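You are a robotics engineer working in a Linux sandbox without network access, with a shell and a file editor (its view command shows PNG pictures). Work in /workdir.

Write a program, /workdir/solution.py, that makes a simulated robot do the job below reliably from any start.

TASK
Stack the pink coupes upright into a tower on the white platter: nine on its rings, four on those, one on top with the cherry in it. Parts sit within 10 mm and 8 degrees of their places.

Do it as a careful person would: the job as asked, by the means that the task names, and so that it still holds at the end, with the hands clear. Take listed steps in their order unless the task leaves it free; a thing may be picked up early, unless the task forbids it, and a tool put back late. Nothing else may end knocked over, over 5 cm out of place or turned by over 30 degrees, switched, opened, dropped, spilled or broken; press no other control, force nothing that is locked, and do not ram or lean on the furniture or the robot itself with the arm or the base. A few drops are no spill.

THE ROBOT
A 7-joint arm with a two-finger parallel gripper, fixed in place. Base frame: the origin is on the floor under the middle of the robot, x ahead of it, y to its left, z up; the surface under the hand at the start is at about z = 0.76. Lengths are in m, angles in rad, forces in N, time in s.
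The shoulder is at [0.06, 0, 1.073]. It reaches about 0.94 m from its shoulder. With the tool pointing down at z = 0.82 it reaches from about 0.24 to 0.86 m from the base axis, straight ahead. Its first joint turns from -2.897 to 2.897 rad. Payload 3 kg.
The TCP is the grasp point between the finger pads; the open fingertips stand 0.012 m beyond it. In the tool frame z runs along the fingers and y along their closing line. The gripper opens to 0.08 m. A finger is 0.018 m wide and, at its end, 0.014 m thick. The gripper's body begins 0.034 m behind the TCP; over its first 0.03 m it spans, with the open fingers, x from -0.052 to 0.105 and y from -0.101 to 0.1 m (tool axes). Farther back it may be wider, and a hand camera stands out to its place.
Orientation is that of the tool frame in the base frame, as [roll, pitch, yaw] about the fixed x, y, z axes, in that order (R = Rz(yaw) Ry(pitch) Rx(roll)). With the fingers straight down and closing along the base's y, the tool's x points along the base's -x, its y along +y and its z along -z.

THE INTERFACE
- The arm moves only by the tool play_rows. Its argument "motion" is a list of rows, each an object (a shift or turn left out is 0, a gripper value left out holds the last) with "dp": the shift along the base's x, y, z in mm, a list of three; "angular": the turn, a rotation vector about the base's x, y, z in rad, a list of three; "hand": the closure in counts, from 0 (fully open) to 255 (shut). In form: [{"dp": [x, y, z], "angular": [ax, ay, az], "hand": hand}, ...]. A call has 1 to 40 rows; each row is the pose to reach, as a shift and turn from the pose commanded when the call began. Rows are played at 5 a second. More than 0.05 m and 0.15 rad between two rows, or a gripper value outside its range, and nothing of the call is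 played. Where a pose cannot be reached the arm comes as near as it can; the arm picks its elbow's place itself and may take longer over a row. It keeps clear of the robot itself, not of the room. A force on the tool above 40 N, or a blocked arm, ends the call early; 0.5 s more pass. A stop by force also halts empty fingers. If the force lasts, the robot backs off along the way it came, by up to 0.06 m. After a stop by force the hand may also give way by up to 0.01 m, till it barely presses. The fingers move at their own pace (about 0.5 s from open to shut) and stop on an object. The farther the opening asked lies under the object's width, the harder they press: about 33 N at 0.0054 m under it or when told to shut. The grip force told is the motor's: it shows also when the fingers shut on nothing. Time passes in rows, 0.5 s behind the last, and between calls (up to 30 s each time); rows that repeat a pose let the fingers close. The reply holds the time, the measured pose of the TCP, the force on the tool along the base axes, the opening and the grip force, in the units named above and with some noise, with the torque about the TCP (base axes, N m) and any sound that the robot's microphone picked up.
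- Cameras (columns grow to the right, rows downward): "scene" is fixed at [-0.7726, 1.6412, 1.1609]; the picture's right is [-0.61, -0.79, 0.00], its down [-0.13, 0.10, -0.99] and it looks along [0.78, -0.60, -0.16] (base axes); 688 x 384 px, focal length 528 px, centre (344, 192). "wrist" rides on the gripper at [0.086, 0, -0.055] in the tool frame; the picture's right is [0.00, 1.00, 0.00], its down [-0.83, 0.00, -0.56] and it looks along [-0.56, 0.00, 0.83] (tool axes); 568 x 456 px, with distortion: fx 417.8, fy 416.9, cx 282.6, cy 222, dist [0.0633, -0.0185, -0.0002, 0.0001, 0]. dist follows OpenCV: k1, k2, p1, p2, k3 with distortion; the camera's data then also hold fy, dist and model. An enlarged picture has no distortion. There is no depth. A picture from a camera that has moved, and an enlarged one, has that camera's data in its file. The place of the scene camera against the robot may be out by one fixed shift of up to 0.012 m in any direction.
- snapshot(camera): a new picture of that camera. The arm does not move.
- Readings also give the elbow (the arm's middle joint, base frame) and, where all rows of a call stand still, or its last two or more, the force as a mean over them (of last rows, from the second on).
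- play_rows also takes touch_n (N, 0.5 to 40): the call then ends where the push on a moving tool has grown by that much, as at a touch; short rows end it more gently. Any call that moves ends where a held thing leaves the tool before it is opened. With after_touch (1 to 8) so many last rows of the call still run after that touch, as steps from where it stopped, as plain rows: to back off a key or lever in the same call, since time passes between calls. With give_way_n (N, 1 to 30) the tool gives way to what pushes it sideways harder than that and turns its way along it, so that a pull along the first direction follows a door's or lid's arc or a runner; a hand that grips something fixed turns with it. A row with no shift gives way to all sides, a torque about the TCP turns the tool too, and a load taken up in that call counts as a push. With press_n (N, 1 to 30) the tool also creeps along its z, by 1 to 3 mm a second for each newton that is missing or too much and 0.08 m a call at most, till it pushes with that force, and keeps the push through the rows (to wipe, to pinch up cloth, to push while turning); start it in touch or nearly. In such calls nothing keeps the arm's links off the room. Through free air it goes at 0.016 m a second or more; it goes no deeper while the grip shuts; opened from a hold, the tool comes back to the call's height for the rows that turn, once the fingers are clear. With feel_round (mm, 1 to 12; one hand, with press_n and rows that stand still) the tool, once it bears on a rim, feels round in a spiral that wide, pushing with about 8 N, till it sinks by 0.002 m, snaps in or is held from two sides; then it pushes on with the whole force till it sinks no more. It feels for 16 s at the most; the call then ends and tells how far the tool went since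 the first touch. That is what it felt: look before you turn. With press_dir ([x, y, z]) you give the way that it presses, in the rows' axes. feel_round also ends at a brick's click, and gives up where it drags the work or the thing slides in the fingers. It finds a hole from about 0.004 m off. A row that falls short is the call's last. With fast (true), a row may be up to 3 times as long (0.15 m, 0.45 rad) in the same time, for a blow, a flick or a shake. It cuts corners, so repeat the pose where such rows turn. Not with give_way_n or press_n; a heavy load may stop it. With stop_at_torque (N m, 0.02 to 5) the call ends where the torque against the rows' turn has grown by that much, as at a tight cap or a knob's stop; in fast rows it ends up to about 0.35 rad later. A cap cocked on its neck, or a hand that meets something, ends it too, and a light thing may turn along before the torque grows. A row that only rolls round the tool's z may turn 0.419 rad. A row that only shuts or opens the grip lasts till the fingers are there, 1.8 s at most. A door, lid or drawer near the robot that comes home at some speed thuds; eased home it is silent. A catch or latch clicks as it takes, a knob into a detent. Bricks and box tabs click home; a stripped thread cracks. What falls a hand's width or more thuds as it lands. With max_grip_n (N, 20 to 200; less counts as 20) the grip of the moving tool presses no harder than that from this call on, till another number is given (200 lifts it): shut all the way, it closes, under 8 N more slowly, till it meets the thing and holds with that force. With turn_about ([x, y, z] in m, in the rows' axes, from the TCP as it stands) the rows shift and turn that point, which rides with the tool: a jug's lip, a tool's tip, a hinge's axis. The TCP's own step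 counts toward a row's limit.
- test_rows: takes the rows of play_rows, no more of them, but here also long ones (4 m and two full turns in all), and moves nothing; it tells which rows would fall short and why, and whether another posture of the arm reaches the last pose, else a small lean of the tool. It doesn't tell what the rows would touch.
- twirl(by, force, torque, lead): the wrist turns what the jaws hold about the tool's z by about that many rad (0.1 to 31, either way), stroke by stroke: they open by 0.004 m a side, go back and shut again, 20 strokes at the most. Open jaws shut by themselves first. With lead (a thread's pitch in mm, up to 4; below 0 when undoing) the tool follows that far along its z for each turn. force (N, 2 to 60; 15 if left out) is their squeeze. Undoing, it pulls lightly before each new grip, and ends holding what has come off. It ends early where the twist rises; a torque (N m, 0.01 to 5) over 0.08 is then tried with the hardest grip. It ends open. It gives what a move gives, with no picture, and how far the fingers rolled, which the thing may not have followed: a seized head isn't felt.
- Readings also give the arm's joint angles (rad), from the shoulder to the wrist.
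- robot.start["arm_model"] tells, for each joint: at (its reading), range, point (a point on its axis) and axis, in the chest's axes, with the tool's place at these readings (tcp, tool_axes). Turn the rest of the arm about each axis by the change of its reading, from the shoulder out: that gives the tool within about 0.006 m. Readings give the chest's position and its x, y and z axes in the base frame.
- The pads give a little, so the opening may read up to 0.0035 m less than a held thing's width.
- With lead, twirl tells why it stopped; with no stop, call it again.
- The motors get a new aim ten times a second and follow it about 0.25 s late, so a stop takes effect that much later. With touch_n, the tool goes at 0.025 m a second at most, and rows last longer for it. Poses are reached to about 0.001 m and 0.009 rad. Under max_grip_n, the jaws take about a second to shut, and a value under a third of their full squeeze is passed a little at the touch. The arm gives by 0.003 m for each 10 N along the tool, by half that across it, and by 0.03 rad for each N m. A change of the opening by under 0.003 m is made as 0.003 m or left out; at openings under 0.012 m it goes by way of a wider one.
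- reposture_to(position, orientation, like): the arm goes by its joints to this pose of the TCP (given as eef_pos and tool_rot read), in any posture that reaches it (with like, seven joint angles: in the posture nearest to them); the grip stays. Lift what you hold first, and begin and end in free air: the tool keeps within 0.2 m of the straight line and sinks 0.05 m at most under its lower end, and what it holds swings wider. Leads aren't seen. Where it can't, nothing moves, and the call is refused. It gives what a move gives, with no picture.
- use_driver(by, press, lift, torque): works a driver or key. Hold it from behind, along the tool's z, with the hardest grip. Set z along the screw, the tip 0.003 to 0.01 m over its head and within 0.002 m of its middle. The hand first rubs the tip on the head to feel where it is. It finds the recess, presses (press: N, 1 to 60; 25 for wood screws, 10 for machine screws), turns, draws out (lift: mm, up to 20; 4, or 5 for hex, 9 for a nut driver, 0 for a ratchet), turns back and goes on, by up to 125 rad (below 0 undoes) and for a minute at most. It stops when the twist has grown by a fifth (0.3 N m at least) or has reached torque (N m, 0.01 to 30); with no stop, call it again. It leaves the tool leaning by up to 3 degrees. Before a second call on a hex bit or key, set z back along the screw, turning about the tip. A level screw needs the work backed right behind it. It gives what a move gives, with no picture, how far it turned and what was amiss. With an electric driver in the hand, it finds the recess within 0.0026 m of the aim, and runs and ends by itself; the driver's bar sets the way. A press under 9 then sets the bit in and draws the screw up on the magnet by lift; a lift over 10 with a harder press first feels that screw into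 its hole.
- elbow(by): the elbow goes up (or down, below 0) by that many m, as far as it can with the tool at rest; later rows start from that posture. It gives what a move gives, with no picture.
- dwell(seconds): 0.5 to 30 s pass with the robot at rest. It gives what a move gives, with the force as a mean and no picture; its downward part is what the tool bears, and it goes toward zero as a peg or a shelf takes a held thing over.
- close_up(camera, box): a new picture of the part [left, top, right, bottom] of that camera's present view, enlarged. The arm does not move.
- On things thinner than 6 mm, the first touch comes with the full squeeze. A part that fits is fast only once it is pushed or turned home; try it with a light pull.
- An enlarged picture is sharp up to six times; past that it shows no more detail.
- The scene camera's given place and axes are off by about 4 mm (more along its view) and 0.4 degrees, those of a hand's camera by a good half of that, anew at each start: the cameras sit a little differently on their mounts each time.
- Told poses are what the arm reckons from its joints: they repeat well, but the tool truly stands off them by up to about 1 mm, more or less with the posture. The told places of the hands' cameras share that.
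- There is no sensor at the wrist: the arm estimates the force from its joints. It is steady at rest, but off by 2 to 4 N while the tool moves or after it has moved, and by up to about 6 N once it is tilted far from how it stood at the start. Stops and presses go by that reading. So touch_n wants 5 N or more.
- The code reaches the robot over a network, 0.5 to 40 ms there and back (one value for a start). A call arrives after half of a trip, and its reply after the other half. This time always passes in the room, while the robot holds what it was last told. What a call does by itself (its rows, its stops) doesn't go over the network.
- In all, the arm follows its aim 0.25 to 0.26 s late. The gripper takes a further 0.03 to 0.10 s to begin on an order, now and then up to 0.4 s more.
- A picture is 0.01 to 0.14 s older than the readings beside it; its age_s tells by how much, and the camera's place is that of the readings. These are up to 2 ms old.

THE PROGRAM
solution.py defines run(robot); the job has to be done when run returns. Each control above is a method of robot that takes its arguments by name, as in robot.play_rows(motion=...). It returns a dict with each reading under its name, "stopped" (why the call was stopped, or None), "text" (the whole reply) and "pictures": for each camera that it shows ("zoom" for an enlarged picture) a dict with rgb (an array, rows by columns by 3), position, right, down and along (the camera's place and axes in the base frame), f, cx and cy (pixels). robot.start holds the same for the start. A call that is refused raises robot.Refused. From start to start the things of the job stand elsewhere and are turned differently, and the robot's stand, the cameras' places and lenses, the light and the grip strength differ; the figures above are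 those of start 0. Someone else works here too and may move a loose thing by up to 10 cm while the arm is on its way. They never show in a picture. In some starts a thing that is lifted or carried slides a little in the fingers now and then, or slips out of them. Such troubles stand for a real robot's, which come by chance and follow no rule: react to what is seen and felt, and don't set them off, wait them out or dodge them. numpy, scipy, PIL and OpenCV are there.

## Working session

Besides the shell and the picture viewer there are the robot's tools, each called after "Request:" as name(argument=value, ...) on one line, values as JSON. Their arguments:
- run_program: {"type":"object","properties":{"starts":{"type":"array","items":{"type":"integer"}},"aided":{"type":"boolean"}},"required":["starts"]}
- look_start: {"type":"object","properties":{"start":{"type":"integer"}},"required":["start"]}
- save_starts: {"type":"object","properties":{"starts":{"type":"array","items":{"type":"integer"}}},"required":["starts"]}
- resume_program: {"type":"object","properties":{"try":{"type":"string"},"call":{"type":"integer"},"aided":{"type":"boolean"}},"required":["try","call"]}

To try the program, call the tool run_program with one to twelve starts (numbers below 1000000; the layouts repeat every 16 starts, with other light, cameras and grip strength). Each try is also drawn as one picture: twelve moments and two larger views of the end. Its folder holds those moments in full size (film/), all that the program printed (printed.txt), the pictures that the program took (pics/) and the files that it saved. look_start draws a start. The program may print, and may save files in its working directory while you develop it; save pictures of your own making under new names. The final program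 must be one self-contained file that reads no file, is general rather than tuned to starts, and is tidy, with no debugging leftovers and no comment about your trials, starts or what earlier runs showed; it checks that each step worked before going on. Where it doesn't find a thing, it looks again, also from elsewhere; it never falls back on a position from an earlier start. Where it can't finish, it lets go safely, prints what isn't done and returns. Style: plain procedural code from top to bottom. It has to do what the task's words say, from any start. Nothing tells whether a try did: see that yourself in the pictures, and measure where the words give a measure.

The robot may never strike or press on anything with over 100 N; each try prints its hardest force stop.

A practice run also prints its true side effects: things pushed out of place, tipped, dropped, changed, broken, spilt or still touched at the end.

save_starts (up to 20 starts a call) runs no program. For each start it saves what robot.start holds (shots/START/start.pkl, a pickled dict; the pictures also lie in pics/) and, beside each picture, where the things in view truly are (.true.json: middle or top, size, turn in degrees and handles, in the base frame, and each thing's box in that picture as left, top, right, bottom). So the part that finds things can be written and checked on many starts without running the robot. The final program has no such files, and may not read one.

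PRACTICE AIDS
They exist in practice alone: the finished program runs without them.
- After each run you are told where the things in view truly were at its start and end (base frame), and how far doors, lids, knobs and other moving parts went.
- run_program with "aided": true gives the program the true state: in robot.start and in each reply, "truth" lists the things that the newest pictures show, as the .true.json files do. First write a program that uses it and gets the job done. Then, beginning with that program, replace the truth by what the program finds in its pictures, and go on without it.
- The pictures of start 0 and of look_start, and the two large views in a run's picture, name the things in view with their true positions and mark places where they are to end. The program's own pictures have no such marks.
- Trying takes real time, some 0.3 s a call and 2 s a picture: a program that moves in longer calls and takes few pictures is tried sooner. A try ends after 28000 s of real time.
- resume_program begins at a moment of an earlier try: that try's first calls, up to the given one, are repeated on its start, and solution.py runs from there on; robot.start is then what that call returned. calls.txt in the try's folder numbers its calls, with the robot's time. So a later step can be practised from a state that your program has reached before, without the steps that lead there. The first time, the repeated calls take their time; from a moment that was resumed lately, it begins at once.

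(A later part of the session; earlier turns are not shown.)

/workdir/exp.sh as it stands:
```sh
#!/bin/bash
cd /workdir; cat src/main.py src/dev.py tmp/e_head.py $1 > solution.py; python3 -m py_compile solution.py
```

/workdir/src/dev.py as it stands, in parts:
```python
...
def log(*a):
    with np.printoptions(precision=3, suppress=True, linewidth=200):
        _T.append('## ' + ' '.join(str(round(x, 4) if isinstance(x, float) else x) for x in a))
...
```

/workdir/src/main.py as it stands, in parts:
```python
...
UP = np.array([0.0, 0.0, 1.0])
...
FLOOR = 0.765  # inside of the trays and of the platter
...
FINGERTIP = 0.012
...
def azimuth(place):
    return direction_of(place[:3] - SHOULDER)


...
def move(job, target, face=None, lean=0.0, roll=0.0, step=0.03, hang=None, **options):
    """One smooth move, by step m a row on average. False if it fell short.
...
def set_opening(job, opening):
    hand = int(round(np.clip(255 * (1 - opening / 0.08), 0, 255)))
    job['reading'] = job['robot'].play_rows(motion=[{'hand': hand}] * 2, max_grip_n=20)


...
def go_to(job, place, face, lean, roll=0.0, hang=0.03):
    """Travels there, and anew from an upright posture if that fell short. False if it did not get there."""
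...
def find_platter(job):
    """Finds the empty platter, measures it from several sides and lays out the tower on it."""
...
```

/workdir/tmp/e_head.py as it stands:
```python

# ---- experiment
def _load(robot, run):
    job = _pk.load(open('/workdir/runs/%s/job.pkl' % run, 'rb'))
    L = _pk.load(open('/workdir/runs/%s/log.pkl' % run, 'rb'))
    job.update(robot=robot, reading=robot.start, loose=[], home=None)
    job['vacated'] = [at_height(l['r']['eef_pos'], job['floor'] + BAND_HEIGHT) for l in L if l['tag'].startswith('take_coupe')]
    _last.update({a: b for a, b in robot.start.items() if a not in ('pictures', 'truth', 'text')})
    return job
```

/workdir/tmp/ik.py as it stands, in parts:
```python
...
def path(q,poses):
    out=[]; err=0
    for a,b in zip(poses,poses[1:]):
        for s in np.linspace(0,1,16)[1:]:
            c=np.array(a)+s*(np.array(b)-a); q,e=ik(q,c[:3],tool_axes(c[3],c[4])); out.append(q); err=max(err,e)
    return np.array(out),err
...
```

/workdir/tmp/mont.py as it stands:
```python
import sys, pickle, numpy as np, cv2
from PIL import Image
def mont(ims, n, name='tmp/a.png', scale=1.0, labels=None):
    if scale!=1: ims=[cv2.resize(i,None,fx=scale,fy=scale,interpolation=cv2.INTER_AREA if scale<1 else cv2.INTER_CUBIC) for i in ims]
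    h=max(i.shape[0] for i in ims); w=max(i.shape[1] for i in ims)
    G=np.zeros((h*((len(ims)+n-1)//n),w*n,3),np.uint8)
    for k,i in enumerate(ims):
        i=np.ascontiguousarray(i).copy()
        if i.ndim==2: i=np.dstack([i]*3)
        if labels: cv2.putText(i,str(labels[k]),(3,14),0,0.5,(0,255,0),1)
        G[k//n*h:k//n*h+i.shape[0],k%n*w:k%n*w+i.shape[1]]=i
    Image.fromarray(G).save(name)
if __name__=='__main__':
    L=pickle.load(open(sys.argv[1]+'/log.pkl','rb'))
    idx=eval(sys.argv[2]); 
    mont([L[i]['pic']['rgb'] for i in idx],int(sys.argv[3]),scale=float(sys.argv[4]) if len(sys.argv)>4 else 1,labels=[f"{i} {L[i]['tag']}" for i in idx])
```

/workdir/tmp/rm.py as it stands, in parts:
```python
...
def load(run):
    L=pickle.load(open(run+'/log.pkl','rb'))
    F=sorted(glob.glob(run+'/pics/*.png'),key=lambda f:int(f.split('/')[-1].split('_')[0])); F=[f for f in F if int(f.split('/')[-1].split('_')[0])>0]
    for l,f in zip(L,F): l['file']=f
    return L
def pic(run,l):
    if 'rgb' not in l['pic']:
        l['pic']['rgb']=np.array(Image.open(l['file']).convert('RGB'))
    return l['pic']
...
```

View /workdir/runs/024_start107/film.png

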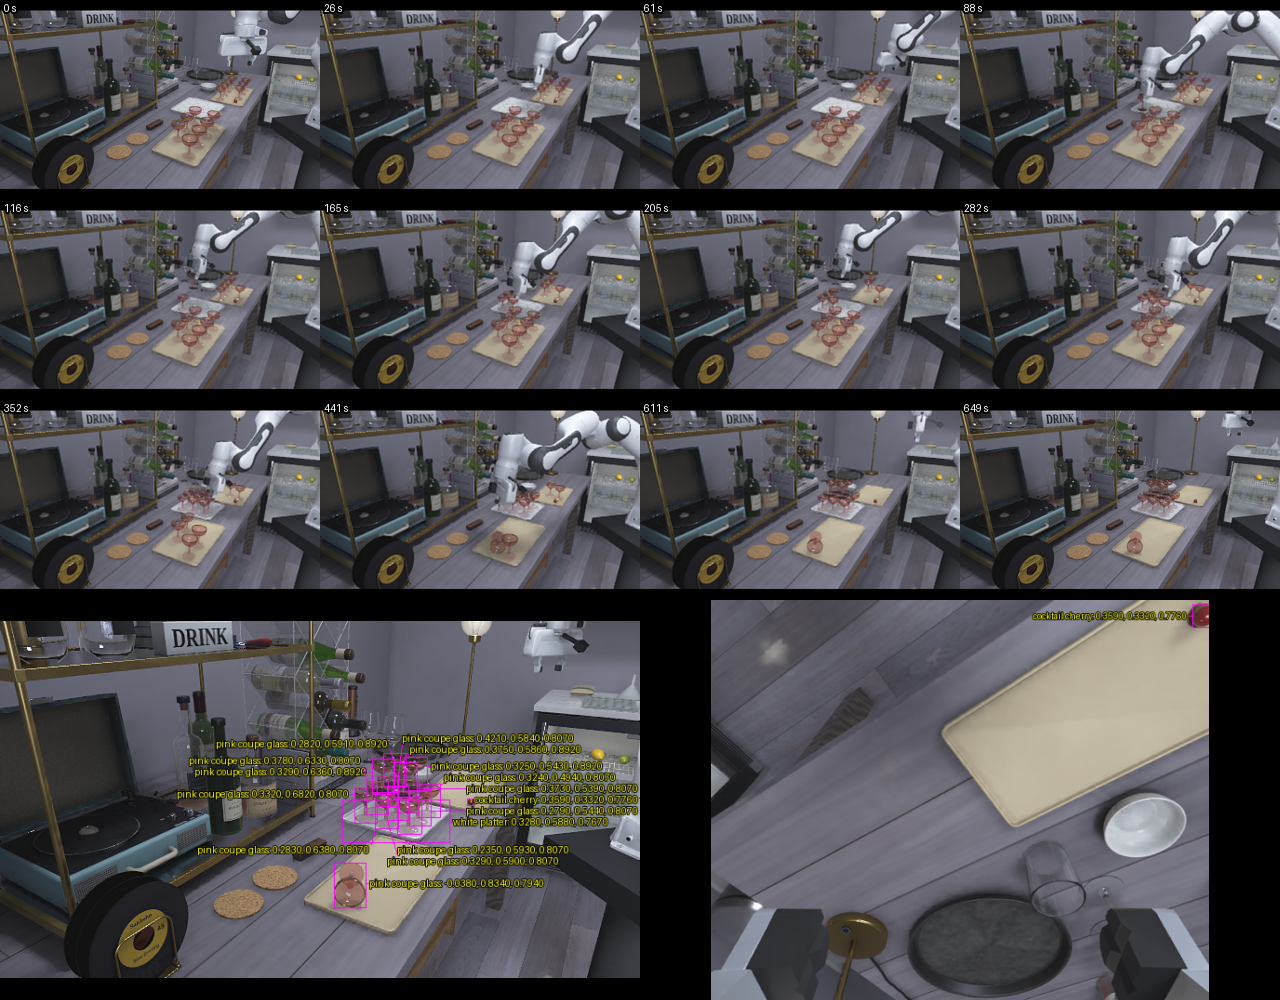

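```bash
cd /workdir && cat tmp/rm.py; python3 tmp/rm.py runs/024_start107 "[100,101,102,107,108,109]" 3 0.7
```

```text
import sys,pickle,glob; sys.path.insert(0,'tmp')
import numpy as np
from PIL import Image
from mont import mont
def load(run):
    L=pickle.load(open(run+'/log.pkl','rb'))
    F=sorted(glob.glob(run+'/pics/*.png'),key=lambda f:int(f.split('/')[-1].split('_')[0])); F=[f for f in F if int(f.split('/')[-1].split('_')[0])>0]
    for l,f in zip(L,F): l['file']=f
    return L
def pic(run,l):
    if 'rgb' not in l['pic']:
        l['pic']['rgb']=np.array(Image.open(l['file']).convert('RGB'))
    return l['pic']
if __name__=='__main__':
    run=sys.argv[1]; L=load(run); idx=eval(sys.argv[2])
    mont([pic(run,L[i])['rgb'] for i in idx],int(sys.argv[3]),scale=float(sys.argv[4]) if len(sys.argv)>4 else 1,labels=[f"{i} {L[i]['tag'][-28:]}" for i in idx])
```

View /workdir/tmp/a.png

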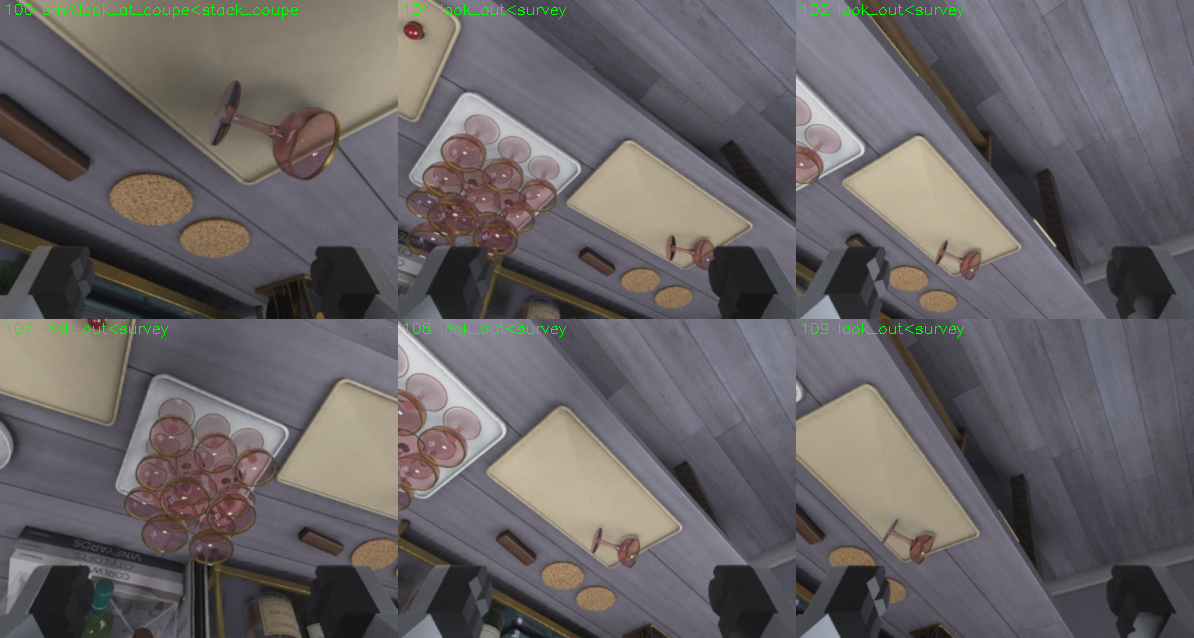

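```bash
cd /workdir && sed -n '/^5[4-9] /,/^8[0-4] /p' runs/024_start102/log.txt | sed -E 's/ q\[[^]]*\]//' | cut -c1-200 | head -34; grep "## lying" runs/024_start10[23]/log.txt | cut -c1-300; grep -h "held thing left" runs/0*/log.txt | sed -E 's/ q\[[^]]*\]//' | cut -c1-120
```

```text
54 pic 19 take_coupe<carry_coupe<stack_coupe
55 set_opening<take_coupe<carry_coupe t86.0 p[0.4853, 0.0661, 0.8394] F[0.8, 1.5, 2.4] w0.0602 g19.8  
56 travel<go_to<place_coupe t87.7 p[0.4855, 0.0666, 0.9051] F[-0.1, 1.0, -0.6] w0.037 g0.0 STOP stopped in row 6: the held thing left the tool; the commanded pose is now the measured one 
## LOST
57 set_opening<back_off<put_back t88.8 p[0.4855, 0.0666, 0.9053] F[-0.1, 1.0, 0.1] w0.0739 g0.0  
58 back_off<put_back<carry_coupe t90.5 p[0.4805, 0.0653, 0.9346] F[-0.5, 0.8, -0.3] w0.0739 g0.1  
59 travel<go_to<look_from t93.2 p[0.4036, 0.2548, 0.946] F[0.1, 0.0, 1.3] w0.0739 g0.0  
60 pic 20 look_from<look_at_coupe<stack_coupe
61 set_opening<take_coupe<carry_coupe t94.3 p[0.4037, 0.2547, 0.946] F[0.0, 0.1, 1.4] w0.0739 g0.1  
62 travel<go_to<look_from t95.8 p[0.4333, 0.2591, 0.8984] F[0.1, 1.1, 1.6] w0.0739 g0.1  
63 travel<go_to<look_from t96.9 p[0.433, 0.2599, 0.8913] F[0.4, 0.4, 1.3] w0.0739 g0.0  
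64 pic 21 look_from<take_coupe<carry_coupe
65 take_coupe<carry_coupe<stack_coupe t100.6 p[0.4325, 0.2603, 0.8401] F[0.2, 1.5, 2.6] w0.0739 g0.2  
66 pic 22 take_coupe<carry_coupe<stack_coupe
67 set_opening<take_coupe<carry_coupe t102.1 p[0.4326, 0.2602, 0.8401] F[0.4, 1.4, 2.3] w0.0601 g20.3  
68 travel<go_to<place_coupe t104.6 p[0.4324, 0.2596, 0.9488] F[0.3, 0.7, 0.3] w0.0601 g20.0  
69 travel<go_to<place_coupe t107.5 p[0.4049, 0.389, 0.9483] F[1.6, 1.3, 1.2] w0.0311 g0.2 STOP stopped in row 11: the held thing left the tool; the commanded pose is now the measured on ['heard: thud'
## LOST
70 set_opening<back_off<put_back t108.8 p[0.4049, 0.389, 0.9482] F[1.5, 1.0, 1.3] w0.0736 g0.1  
71 back_off<put_back<carry_coupe t110.5 p[0.402, 0.3844, 0.9778] F[1.6, 1.9, -0.8] w0.0736 g0.0  
72 travel<go_to<look_from t114.3 p[0.0696, 0.432, 0.9462] F[0.7, -0.3, 1.2] w0.0736 g0.2  
73 pic 23 look_from<look_at_coupe<stack_coupe
74 set_opening<take_coupe<carry_coupe t115.5 p[0.0697, 0.432, 0.9462] F[0.6, -0.1, 1.2] w0.0736 g0.0  
75 travel<go_to<look_from t117.0 p[0.0704, 0.4619, 0.8986] F[-0.6, -0.7, 1.8] w0.0736 g0.1  
76 travel<go_to<look_from t118.1 p[0.0704, 0.4621, 0.8907] F[-1.0, 0.7, 3.1] w0.0736 g0.1  
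77 pic 24 look_from<take_coupe<carry_coupe
78 take_coupe<carry_coupe<stack_coupe t121.8 p[0.0701, 0.463, 0.8402] F[0.2, -0.9, 0.6] w0.0736 g0.0  
79 pic 25 take_coupe<carry_coupe<stack_coupe
80 set_opening<take_coupe<carry_coupe t123.3 p[0.0701, 0.463, 0.8402] F[0.1, -1.1, 0.9] w0.0592 g20.5  
runs/024_start102/log.txt:## lying [(array([0.341, 0.268, 0.792]), array([-0.789, -0.614,  0.   ]), array([0.184, 0.177, 0.195])), (array([0.396, 0.312, 0.794]), array([0.786, 0.618, 0.006]), array([0.199, 0.17 , 0.108]))]
runs/024_start102/log.txt:## lying [(array([0.517, 0.098, 0.794]), array([-0.67 ,  0.741,  0.04 ]), array([0.145, 0.235, 0.263])), (array([0.552, 0.055, 0.792]), array([ 0.551, -0.815,  0.179]), array([0.184, 0.054, 0.088]))]
runs/024_start103/log.txt:## lying [(array([-0.023,  0.714,  0.796]), array([-0.999, -0.013,  0.041]), array([0.145, 0.211, 0.307]))]
runs/024_start103/log.txt:## lying [(array([0.062, 0.603, 0.797]), array([-0.863, -0.501,  0.066]), array([0.179, 0.192, 0.277]))]
394 set_opening<take_cherry<add_cherry t640.9 p[0.3583, 0.3333, 0.7828] F[-0.2, 0.6, 1.4] w0.0185 g3.0 STOP stopped in r
76 travel<place_coupe<stack_coupe t123.9 p[0.5382, 0.1362, 0.9491] F[1.2, 0.2, 1.3] w0.0466 g0.0 STOP stopped in row 9: 
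142 travel<place_coupe<stack_coupe t234.8 p[0.5975, 0.3155, 0.9373] F[-1.3, -0.3, -0.3] w0.041 g0.1 STOP stopped in row 
107 travel<place_coupe<stack_coupe t166.2 p[0.0696, 0.4625, 0.9062] F[0.9, -1.4, -1.2] w0.0295 g0.1 STOP stopped in row 
118 travel<place_coupe<stack_coupe t180.2 p[0.0666, 0.4638, 0.9151] F[-0.1, 1.3, -0.3] w0.0475 g0.1 STOP stopped in row 
129 travel<place_coupe<stack_coupe t194.0 p[0.0695, 0.4671, 0.9018] F[2.1, -0.6, 0.0] w0.0299 g0.0 STOP stopped in row 5
225 travel<place_coupe<place_coupe t370.9 p[0.7282, 0.2451, 0.9151] F[0.0, -0.6, -1.8] w0.043 g0.2 STOP stopped in row 6
56 travel<go_to<place_coupe t87.7 p[0.4855, 0.0666, 0.9051] F[-0.1, 1.0, -0.6] w0.037 g0.0 STOP stopped in row 6: the he
69 travel<go_to<place_coupe t107.5 p[0.4049, 0.389, 0.9483] F[1.6, 1.3, 1.2] w0.0311 g0.2 STOP stopped in row 11: the he
258 travel<go_to<place_coupe t422.9 p[-0.0116, 0.6309, 0.92] F[2.5, -1.1, -0.3] w0.0456 g0.0 STOP stopped in row 6: the 
314 travel<go_to<place_coupe t514.2 p[0.0663, 0.7168, 0.9374] F[0.0, 1.7, 0.5] w0.0456 g0.1 STOP stopped in row 8: the h
264 travel<go_to<place_coupe t432.1 p[-0.0423, 0.5987, 0.931] F[-0.6, 1.6, -1.8] w0.0491 g0.1 STOP stopped in row 7: the
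342 travel<go_to<place_coupe t559.9 p[-0.0465, 0.5968, 0.9063] F[-0.6, 0.5, -0.9] w0.0451 g0.0 STOP stopped in row 6: th
34 travel<go_to<place_coupe t55.1 p[0.4091, 0.2817, 0.9175] F[-0.7, -0.9, -0.3] w0.0378 g0.0 STOP stopped in row 6: the 
273 travel<go_to<place_coupe t441.2 p[0.0198, 0.8039, 0.9403] F[-0.3, -0.2, -0.4] w0.0416 g0.2 STOP stopped in row 8: th
329 travel<go_to<place_coupe t531.8 p[0.4784, 0.3046, 0.9167] F[0.4, -0.9, 0.4] w0.0336 g0.0 STOP stopped in row 6: the 
254 travel<go_to<place_coupe t407.5 p[0.4876, 0.553, 0.9257] F[-0.1, 0.2, -0.4] w0.0374 g0.2 STOP stopped in row 7: the 
```

View /workdir/runs/024_start102/film.png

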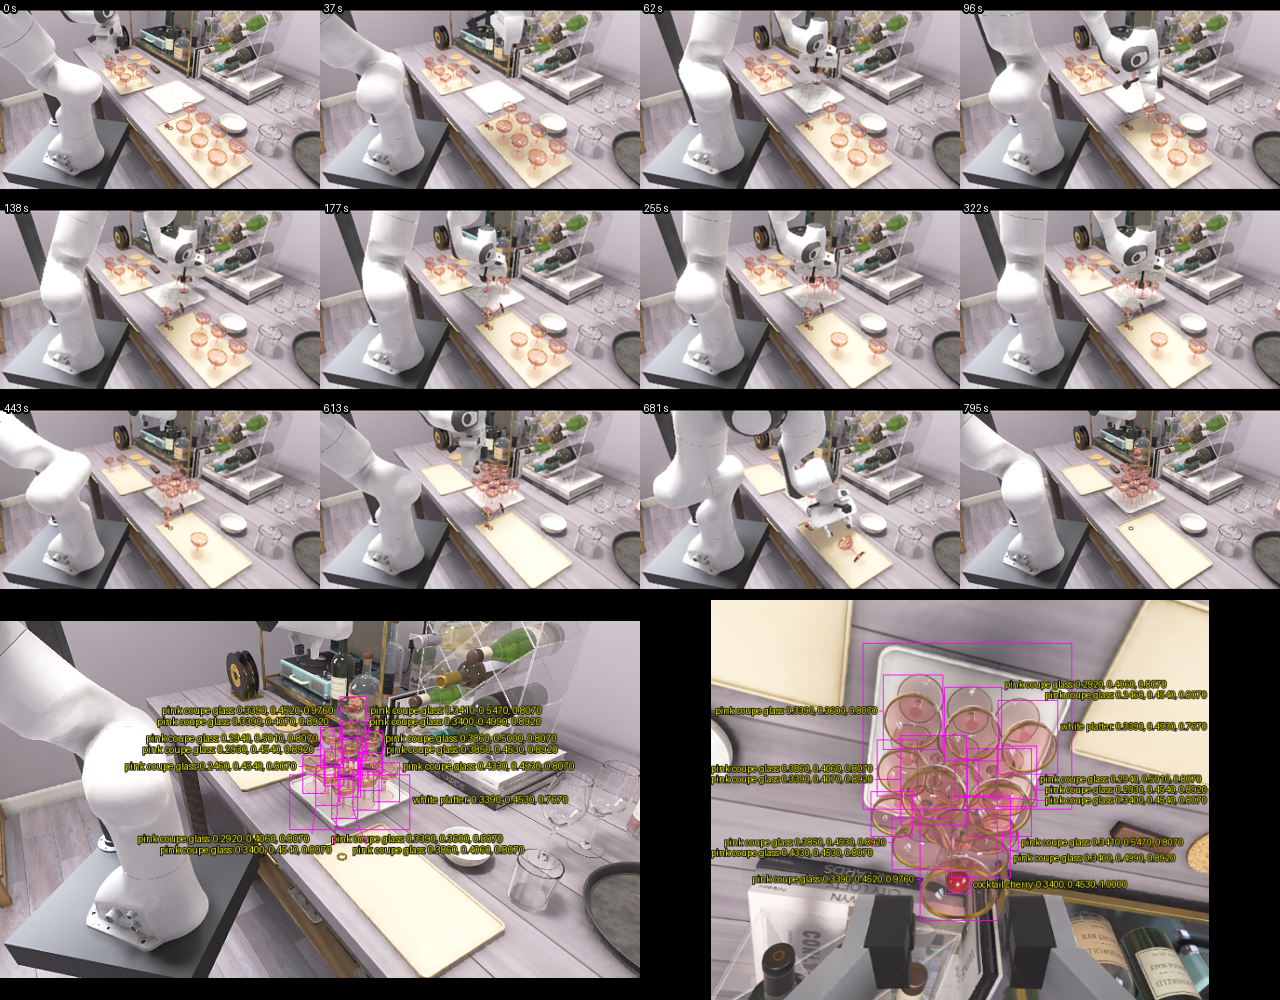

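```bash
cd /workdir && python3 - <<'EOF'
import re, glob, numpy as np
for d in sorted(glob.glob('runs/024_start*')):
    R = []
    for l in open(d + '/log.txt'):
        if l.startswith('## held'):
            R.append([float(x) for x in re.findall(r'-?\d+\.\d*', l)])
    R = np.array(R)
    print(d[5:], len(R), np.abs(R[:, :6]).max(0).round(1), R[:, 6].min())
EOF
python3 - <<'EOF'
import sys; sys.path.insert(0,'/workdir/tmp')
import os; os.chdir('/workdir')
from rm import *
ims=[];lab=[]
for s in (105,106,104):
    L=load(f'runs/024_start{s}')
    for l in L:
        if 'cherry_in_coupe' in l['tag'] or (s==104 and 'holding' in l['tag']): ims.append(pic('',l)['rgb']); lab.append(f"{s} {l['tag'][:25]}")
mont(ims,3,scale=0.7,labels=lab)
EOF
grep -B8 -A3 "NOT TAKEN" runs/024_start104/log.txt | sed -E 's/ q\[[^]]*\]//' | cut -c1-200
```

```text
024_start100 28 [0.7 1.6 0.9 0.9 0.7 0.2] 0.4583
024_start101 28 [1.9 1.3 0.8 0.4 0.6 0.1] 0.4722
024_start102 28 [1.9 1.8 0.8 0.7 0.9 0.1] 0.5139
024_start103 28 [1.3 1.1 1.1 0.8 0.3 0.2] 0.5
024_start104 28 [0.9 1.1 0.8 1.1 0.6 0.2] 0.4861
024_start105 28 [0.9 0.9 0.9 0.9 1.  0.2] 0.4722
024_start106 28 [0.8 0.9 0.8 0.7 0.5 0.1] 0.5417
024_start107 26 [0.8 0.8 1.5 0.7 0.4 0.1] 0.4306
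024_start108 28 [1.6 1.8 1.2 1.  1.  0.2] 0.4722
024_start109 28 [0.9 1.9 0.9 0.9 0.6 0.2] 0.4583
024_start110 28 [1.5 1.6 1.  0.9 0.7 0.2] 0.5
024_start111 28 [1.3 1.3 1.  1.6 0.6 0.3] 0.4444
375 set_opening<preset_opening<take_cherry t610.0 p[0.3662, 0.2307, 0.8663] F[-0.5, -0.9, -0.6] w0.0246 g0.1  
376 set_opening<preset_opening<take_cherry t611.0 p[0.3662, 0.2307, 0.8663] F[-0.5, -0.9, -0.7] w0.0195 g0.1  
377 set_opening<preset_opening<take_cherry t612.1 p[0.3662, 0.2307, 0.8663] F[-0.4, -0.9, -0.7] w0.0246 g0.0  
378 set_opening<preset_opening<take_cherry t613.0 p[0.3662, 0.2307, 0.8663] F[-0.4, -0.8, -0.5] w0.0206 g0.0  
379 set_opening<preset_opening<take_cherry t614.0 p[0.3662, 0.2307, 0.8663] F[-0.6, -0.8, -0.5] w0.0206 g0.0  
380 take_cherry<add_cherry t618.5 p[0.3672, 0.2304, 0.8333] F[-1.4, 0.3, -1.3] w0.0206 g0.0  
381 take_cherry<add_cherry t621.2 p[0.3661, 0.2307, 0.8007] F[-2.0, 0.6, 0.6] w0.0206 g0.1  
382 pic 105 centre_over_cherry<take_cherry<add_cherry
## CHERRY NOT TAKEN
383 travel<straighten_arm<add_cherry t626.0 p[0.366, 0.2303, 1.0853] F[-0.6, -0.1, -1.4] w0.0206 g0.0  
384 travel<straighten_arm<add_cherry t629.7 p[0.2535, 0.327, 1.1627] F[0.8, -2.3, -0.2] w0.0206 g0.1  
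385 straighten_arm<add_cherry t631.0 p[0.2538, 0.3273, 1.1626] F[-1.9, -0.2, -0.7] w0.0206 g0.2  
```

View /workdir/tmp/a.png

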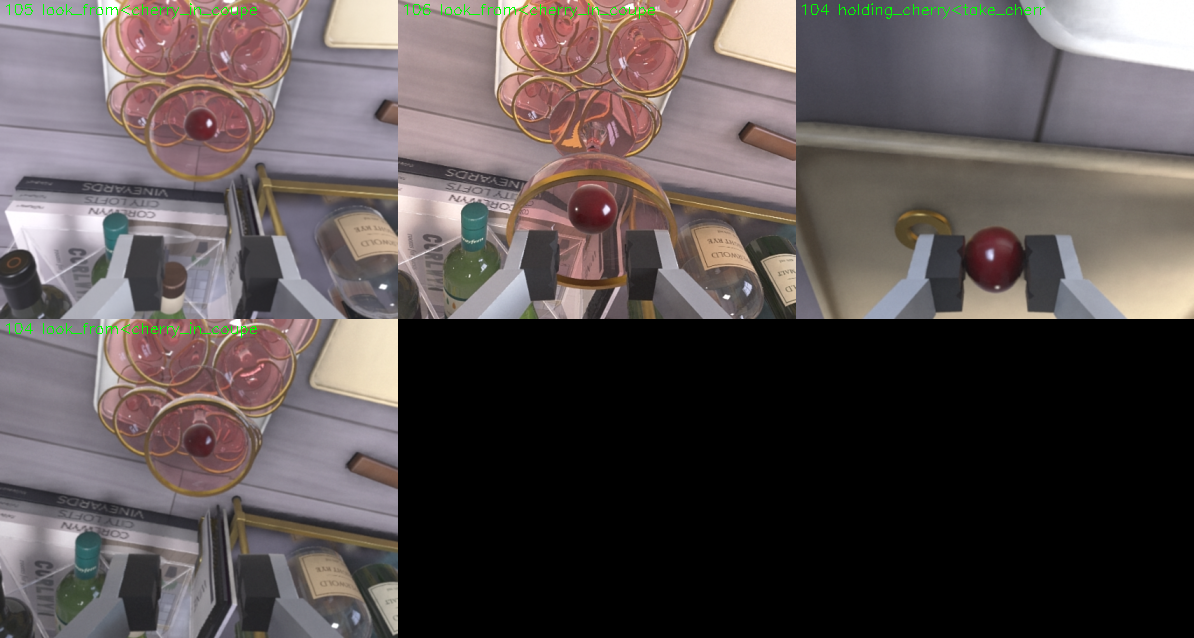

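```bash
cd /workdir
cat > tmp/e10.py <<'EOF'
def _run(robot):
    job = {'robot': robot, 'reading': robot.start, 'mount': np.zeros(6), 'floor': FLOOR,
           'loose': [], 'placed': {}, 'tried': [], 'vacated': [], 'home': None, 'midline': []}
    find_platter(job)
    place = job['platter'][:3] + FINGERTIP * UP
    out = ['seen %.1f' % ((job['floor'] - .765) * 1000)]
    set_opening(job, 0.02)
    for k in range(4):
        go_to(job, place + 0.012 * UP, azimuth(place), 0.0)
        if k < 3: move(job, place - 0.008 * UP, step=0.001, touch_n=(6, 8, 10)[k])
        else:
            move(job, place + 0.004 * UP, step=0.002, touch_n=6)
            job['reading'] = robot.play_rows(motion=[{}] * 15, press_n=8)
        r = job['reading']
        out.append('%.1f F%.1f %s' % ((r['eef_pos'][2] - FINGERTIP - .765) * 1000, r['contact_force'][2], bool(r['stopped'])))
        r = robot.dwell(seconds=0.5); job['reading'] = r
        out.append('(%.1f F%.1f)' % ((r['eef_pos'][2] - FINGERTIP - .765) * 1000, r['contact_force'][2]))
        move(job, place + 0.012 * UP, step=0.004)
    print(*out)
EOF
./exp.sh tmp/e10.py; python3 tmp/rm.py runs/024_start104 "[104,105,106,107]" 4 0.55
```

```text
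(no output)
```

Request:
run_program(starts=[106,107,110,100], aided=true)

```text
start 106: the program ran to its end; ended at 75 s after 39 calls; force stops 0; side effects: none; picture: runs/025_start106/film.png
truly, at the start (base frame, m): white platter middle [0.36, 0.5, 0.767], turned -45.0 degrees; pink coupe glass middle [-0.084, 0.708, 0.807], turned -45.0 degrees; pink coupe glass middle [-0.022, 0.645, 0.807], turned -45.0 degrees; pink coupe glass middle [0.04, 0.583, 0.807], turned -45.0 degrees; pink coupe glass middle [0.112, 0.507, 0.807], turned 67.0 degrees; pink coupe glass middle [0.059, 0.725, 0.807], turned -17.0 degrees; pink coupe glass middle [0.109, 0.65, 0.807], turned -45.0 degrees; pink coupe glass middle [0.191, 0.588, 0.807], turned 37.0 degrees; pink coupe glass middle [0.454, 0.156, 0.807], turned -49.0 degrees; pink coupe glass middle [0.511, 0.09, 0.807], turned -49.0 degrees; pink coupe glass middle [0.569, 0.024, 0.807], turned -49.0 degrees; pink coupe glass middle [0.484, 0.293, 0.807], turned -58.0 degrees; pink coupe glass middle [0.526, 0.22, 0.807], turned -49.0 degrees; pink coupe glass middle [0.584, 0.153, 0.807], turned -49.0 degrees; pink coupe glass middle [0.642, 0.087, 0.807], turned -49.0 degrees; cocktail cherry middle [0.411, 0.237, 0.775], turned -112.0 degrees
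truly, at the end (base frame, m): white platter middle [0.36, 0.5, 0.767], turned -45.0 degrees; pink coupe glass middle [-0.084, 0.708, 0.807], turned -45.0 degrees; pink coupe glass middle [-0.022, 0.645, 0.807], turned -45.0 degrees; pink coupe glass middle [0.04, 0.583, 0.807], turned -45.0 degrees; pink coupe glass middle [0.112, 0.507, 0.807], turned 67.0 degrees; pink coupe glass middle [0.059, 0.725, 0.807], turned -17.0 degrees; pink coupe glass middle [0.109, 0.65, 0.807], turned -45.0 degrees; pink coupe glass middle [0.191, 0.588, 0.807], turned 37.0 degrees; pink coupe glass middle [0.454, 0.156, 0.807], turned -49.0 degrees; pink coupe glass middle [0.511, 0.09, 0.807], turned -49.0 degrees; pink coupe glass middle [0.569, 0.024, 0.807], turned -49.0 degrees; pink coupe glass middle [0.484, 0.293, 0.807], turned -58.0 degrees; pink coupe glass middle [0.526, 0.22, 0.807], turned -49.0 degrees; pink coupe glass middle [0.584, 0.153, 0.807], turned -49.0 degrees; pink coupe glass middle [0.642, 0.087, 0.807], turned -49.0 degrees; cocktail cherry middle [0.411, 0.237, 0.775], turned -112.0 degrees
seen -2.2 0.3 F0.2 True (0.4 F-0.8) 0.2 F0.0 True (0.2 F-0.9) 0.4 F0.4 True (0.4 F0.8) 0.0 F8.7 False (0.0 F8.4)

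start 107: the program ran to its end; ended at 83 s after 41 calls; force stops 0; side effects: none; picture: runs/025_start107/film.png
truly, at the start (base frame, m): white platter middle [0.328, 0.588, 0.767], turned -48.0 degrees; pink coupe glass middle [-0.11, 0.798, 0.807], turned -45.0 degrees; pink coupe glass middle [-0.047, 0.736, 0.807], turned -45.0 degrees; pink coupe glass middle [0.015, 0.674, 0.807], turned -45.0 degrees; pink coupe glass middle [0.077, 0.612, 0.807], turned -45.0 degrees; pink coupe glass middle [0.021, 0.804, 0.807], turned -45.0 degrees; pink coupe glass middle [0.083, 0.742, 0.807], turned -45.0 degrees; pink coupe glass middle [0.145, 0.68, 0.807], turned -45.0 degrees; pink coupe glass middle [0.408, 0.281, 0.807], turned -114.0 degrees; pink coupe glass middle [0.486, 0.211, 0.807], turned -44.0 degrees; pink coupe glass middle [0.55, 0.15, 0.807], turned -44.0 degrees; pink coupe glass middle [0.425, 0.402, 0.807], turned -44.0 degrees; pink coupe glass middle [0.489, 0.341, 0.807], turned -44.0 degrees; pink coupe glass middle [0.552, 0.28, 0.807], turned -44.0 degrees; pink coupe glass middle [0.616, 0.219, 0.807], turned -44.0 degrees; cocktail cherry middle [0.359, 0.332, 0.776], turned -44.0 degrees
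truly, at the end (base frame, m): white platter middle [0.328, 0.588, 0.767], turned -48.0 degrees; pink coupe glass middle [-0.11, 0.798, 0.807], turned -45.0 degrees; pink coupe glass middle [-0.047, 0.736, 0.807], turned -45.0 degrees; pink coupe glass middle [0.015, 0.674, 0.807], turned -45.0 degrees; pink coupe glass middle [0.077, 0.612, 0.807], turned -45.0 degrees; pink coupe glass middle [0.021, 0.804, 0.807], turned -45.0 degrees; pink coupe glass middle [0.083, 0.742, 0.807], turned -45.0 degrees; pink coupe glass middle [0.145, 0.68, 0.807], turned -45.0 degrees; pink coupe glass middle [0.408, 0.281, 0.807], turned -114.0 degrees; pink coupe glass middle [0.486, 0.211, 0.807], turned -44.0 degrees; pink coupe glass middle [0.55, 0.15, 0.807], turned -44.0 degrees; pink coupe glass middle [0.425, 0.402, 0.807], turned -44.0 degrees; pink coupe glass middle [0.489, 0.341, 0.807], turned -44.0 degrees; pink coupe glass middle [0.552, 0.28, 0.807], turned -44.0 degrees; pink coupe glass middle [0.616, 0.219, 0.807], turned -44.0 degrees; cocktail cherry middle [0.359, 0.332, 0.776], turned -44.0 degrees
seen 1.5 0.0 F10.2 True (0.0 F3.4) 0.3 F1.1 True (0.3 F1.1) 0.3 F1.3 True (0.3 F1.0) 0.0 F6.4 False (0.0 F6.5)

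start 110: the program ran to its end; ended at 78 s after 39 calls; force stops 0; side effects: none; picture: runs/025_start110/film.png
truly, at the start (base frame, m): white platter middle [0.342, 0.598, 0.767], turned -41.0 degrees; pink coupe glass middle [-0.085, 0.828, 0.807], turned -44.0 degrees; pink coupe glass middle [-0.021, 0.767, 0.807], turned -44.0 degrees; pink coupe glass middle [0.042, 0.706, 0.807], turned -44.0 degrees; pink coupe glass middle [0.106, 0.645, 0.807], turned -44.0 degrees; pink coupe glass middle [0.036, 0.83, 0.807], turned 49.0 degrees; pink coupe glass middle [0.109, 0.776, 0.807], turned -44.0 degrees; pink coupe glass middle [0.191, 0.712, 0.807], turned 160.0 degrees; pink coupe glass middle [0.474, 0.307, 0.807], turned 43.0 degrees; pink coupe glass middle [0.517, 0.243, 0.807], turned -45.0 degrees; pink coupe glass middle [0.579, 0.181, 0.807], turned -45.0 degrees; pink coupe glass middle [0.46, 0.435, 0.807], turned -45.0 degrees; pink coupe glass middle [0.522, 0.373, 0.807], turned -45.0 degrees; pink coupe glass middle [0.597, 0.317, 0.807], turned 130.0 degrees; pink coupe glass middle [0.647, 0.248, 0.807], turned -45.0 degrees; cocktail cherry middle [0.41, 0.372, 0.775], turned 45.0 degrees
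truly, at the end (base frame, m): white platter middle [0.342, 0.598, 0.767], turned -41.0 degrees; pink coupe glass middle [-0.085, 0.828, 0.807], turned -44.0 degrees; pink coupe glass middle [-0.021, 0.767, 0.807], turned -44.0 degrees; pink coupe glass middle [0.042, 0.706, 0.807], turned -44.0 degrees; pink coupe glass middle [0.106, 0.645, 0.807], turned -44.0 degrees; pink coupe glass middle [0.036, 0.83, 0.807], turned 49.0 degrees; pink coupe glass middle [0.109, 0.776, 0.807], turned -44.0 degrees; pink coupe glass middle [0.191, 0.712, 0.807], turned 160.0 degrees; pink coupe glass middle [0.474, 0.307, 0.807], turned 43.0 degrees; pink coupe glass middle [0.517, 0.243, 0.807], turned -45.0 degrees; pink coupe glass middle [0.46, 0.435, 0.807], turned -45.0 degrees; pink coupe glass middle [0.522, 0.373, 0.807], turned -45.0 degrees; screw cap middle [0.582, 0.72, 0.9], turned 135.0 degrees; screw cap middle [0.522, 0.768, 0.975], turned 135.0 degrees; glass tray middle [0.52, 0.308, 0.766], turned -45.0 degrees; record brush middle [0.205, 0.912, 0.771], turned -53.0 degrees
seen -1.1 0.5 F0.3 True (0.5 F0.3) 0.4 F0.6 True (0.5 F0.6) 0.4 F-0.8 True (0.4 F-0.9) 0.1 F8.0 False (0.1 F8.0)

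start 100: the program ran to its end; ended at 75 s after 39 calls; force stops 0; side effects: none; picture: runs/025_start100/film.png
truly, at the start (base frame, m): white platter middle [0.559, -0.304, 0.767], turned -135.0 degrees; pink coupe glass middle [0.764, 0.142, 0.807], turned -138.0 degrees; pink coupe glass middle [0.698, 0.083, 0.807], turned -138.0 degrees; pink coupe glass middle [0.633, 0.024, 0.807], turned -138.0 degrees; pink coupe glass middle [0.567, -0.034, 0.807], turned -138.0 degrees; pink coupe glass middle [0.819, 0.062, 0.807], turned 169.0 degrees; pink coupe glass middle [0.696, -0.047, 0.807], turned -138.0 degrees; pink coupe glass middle [0.631, -0.106, 0.807], turned -138.0 degrees; pink coupe glass middle [0.234, -0.384, 0.807], turned -135.0 degrees; pink coupe glass middle [0.172, -0.446, 0.807], turned -135.0 degrees; pink coupe glass middle [0.11, -0.508, 0.807], turned -135.0 degrees; pink coupe glass middle [0.342, -0.366, 0.807], turned 158.0 degrees; pink coupe glass middle [0.302, -0.452, 0.807], turned -135.0 degrees; pink coupe glass middle [0.24, -0.514, 0.807], turned -135.0 degrees; pink coupe glass middle [0.177, -0.576, 0.807], turned -135.0 degrees; cocktail cherry middle [0.296, -0.322, 0.776], turned -135.0 degrees
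truly, at the end (base frame, m): white platter middle [0.559, -0.304, 0.767], turned -135.0 degrees; pink coupe glass middle [0.764, 0.142, 0.807], turned -138.0 degrees; pink coupe glass middle [0.698, 0.083, 0.807], turned -138.0 degrees; pink coupe glass middle [0.633, 0.024, 0.807], turned -138.0 degrees; pink coupe glass middle [0.567, -0.034, 0.807], turned -138.0 degrees; pink coupe glass middle [0.819, 0.062, 0.807], turned 169.0 degrees; pink coupe glass middle [0.696, -0.047, 0.807], turned -138.0 degrees; pink coupe glass middle [0.631, -0.106, 0.807], turned -138.0 degrees; pink coupe glass middle [0.234, -0.384, 0.807], turned -135.0 degrees; pink coupe glass middle [0.172, -0.446, 0.807], turned -135.0 degrees; pink coupe glass middle [0.342, -0.366, 0.807], turned 158.0 degrees; pink coupe glass middle [0.302, -0.452, 0.807], turned -135.0 degrees; pink coupe glass middle [0.24, -0.514, 0.807], turned -135.0 degrees; cocktail cherry middle [0.296, -0.322, 0.776], turned -135.0 degrees; screw cap middle [0.649, -0.512, 0.9], turned 45.0 degrees; screw cap middle [0.697, -0.451, 0.975], turned 45.0 degrees
seen -0.6 -0.2 F-0.4 True (-0.2 F-0.4) -0.1 F0.6 True (-0.1 F0.4) -0.2 F0.7 True (-0.2 F0.2) -0.4 F8.0 False (-0.4 F8.0)
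```

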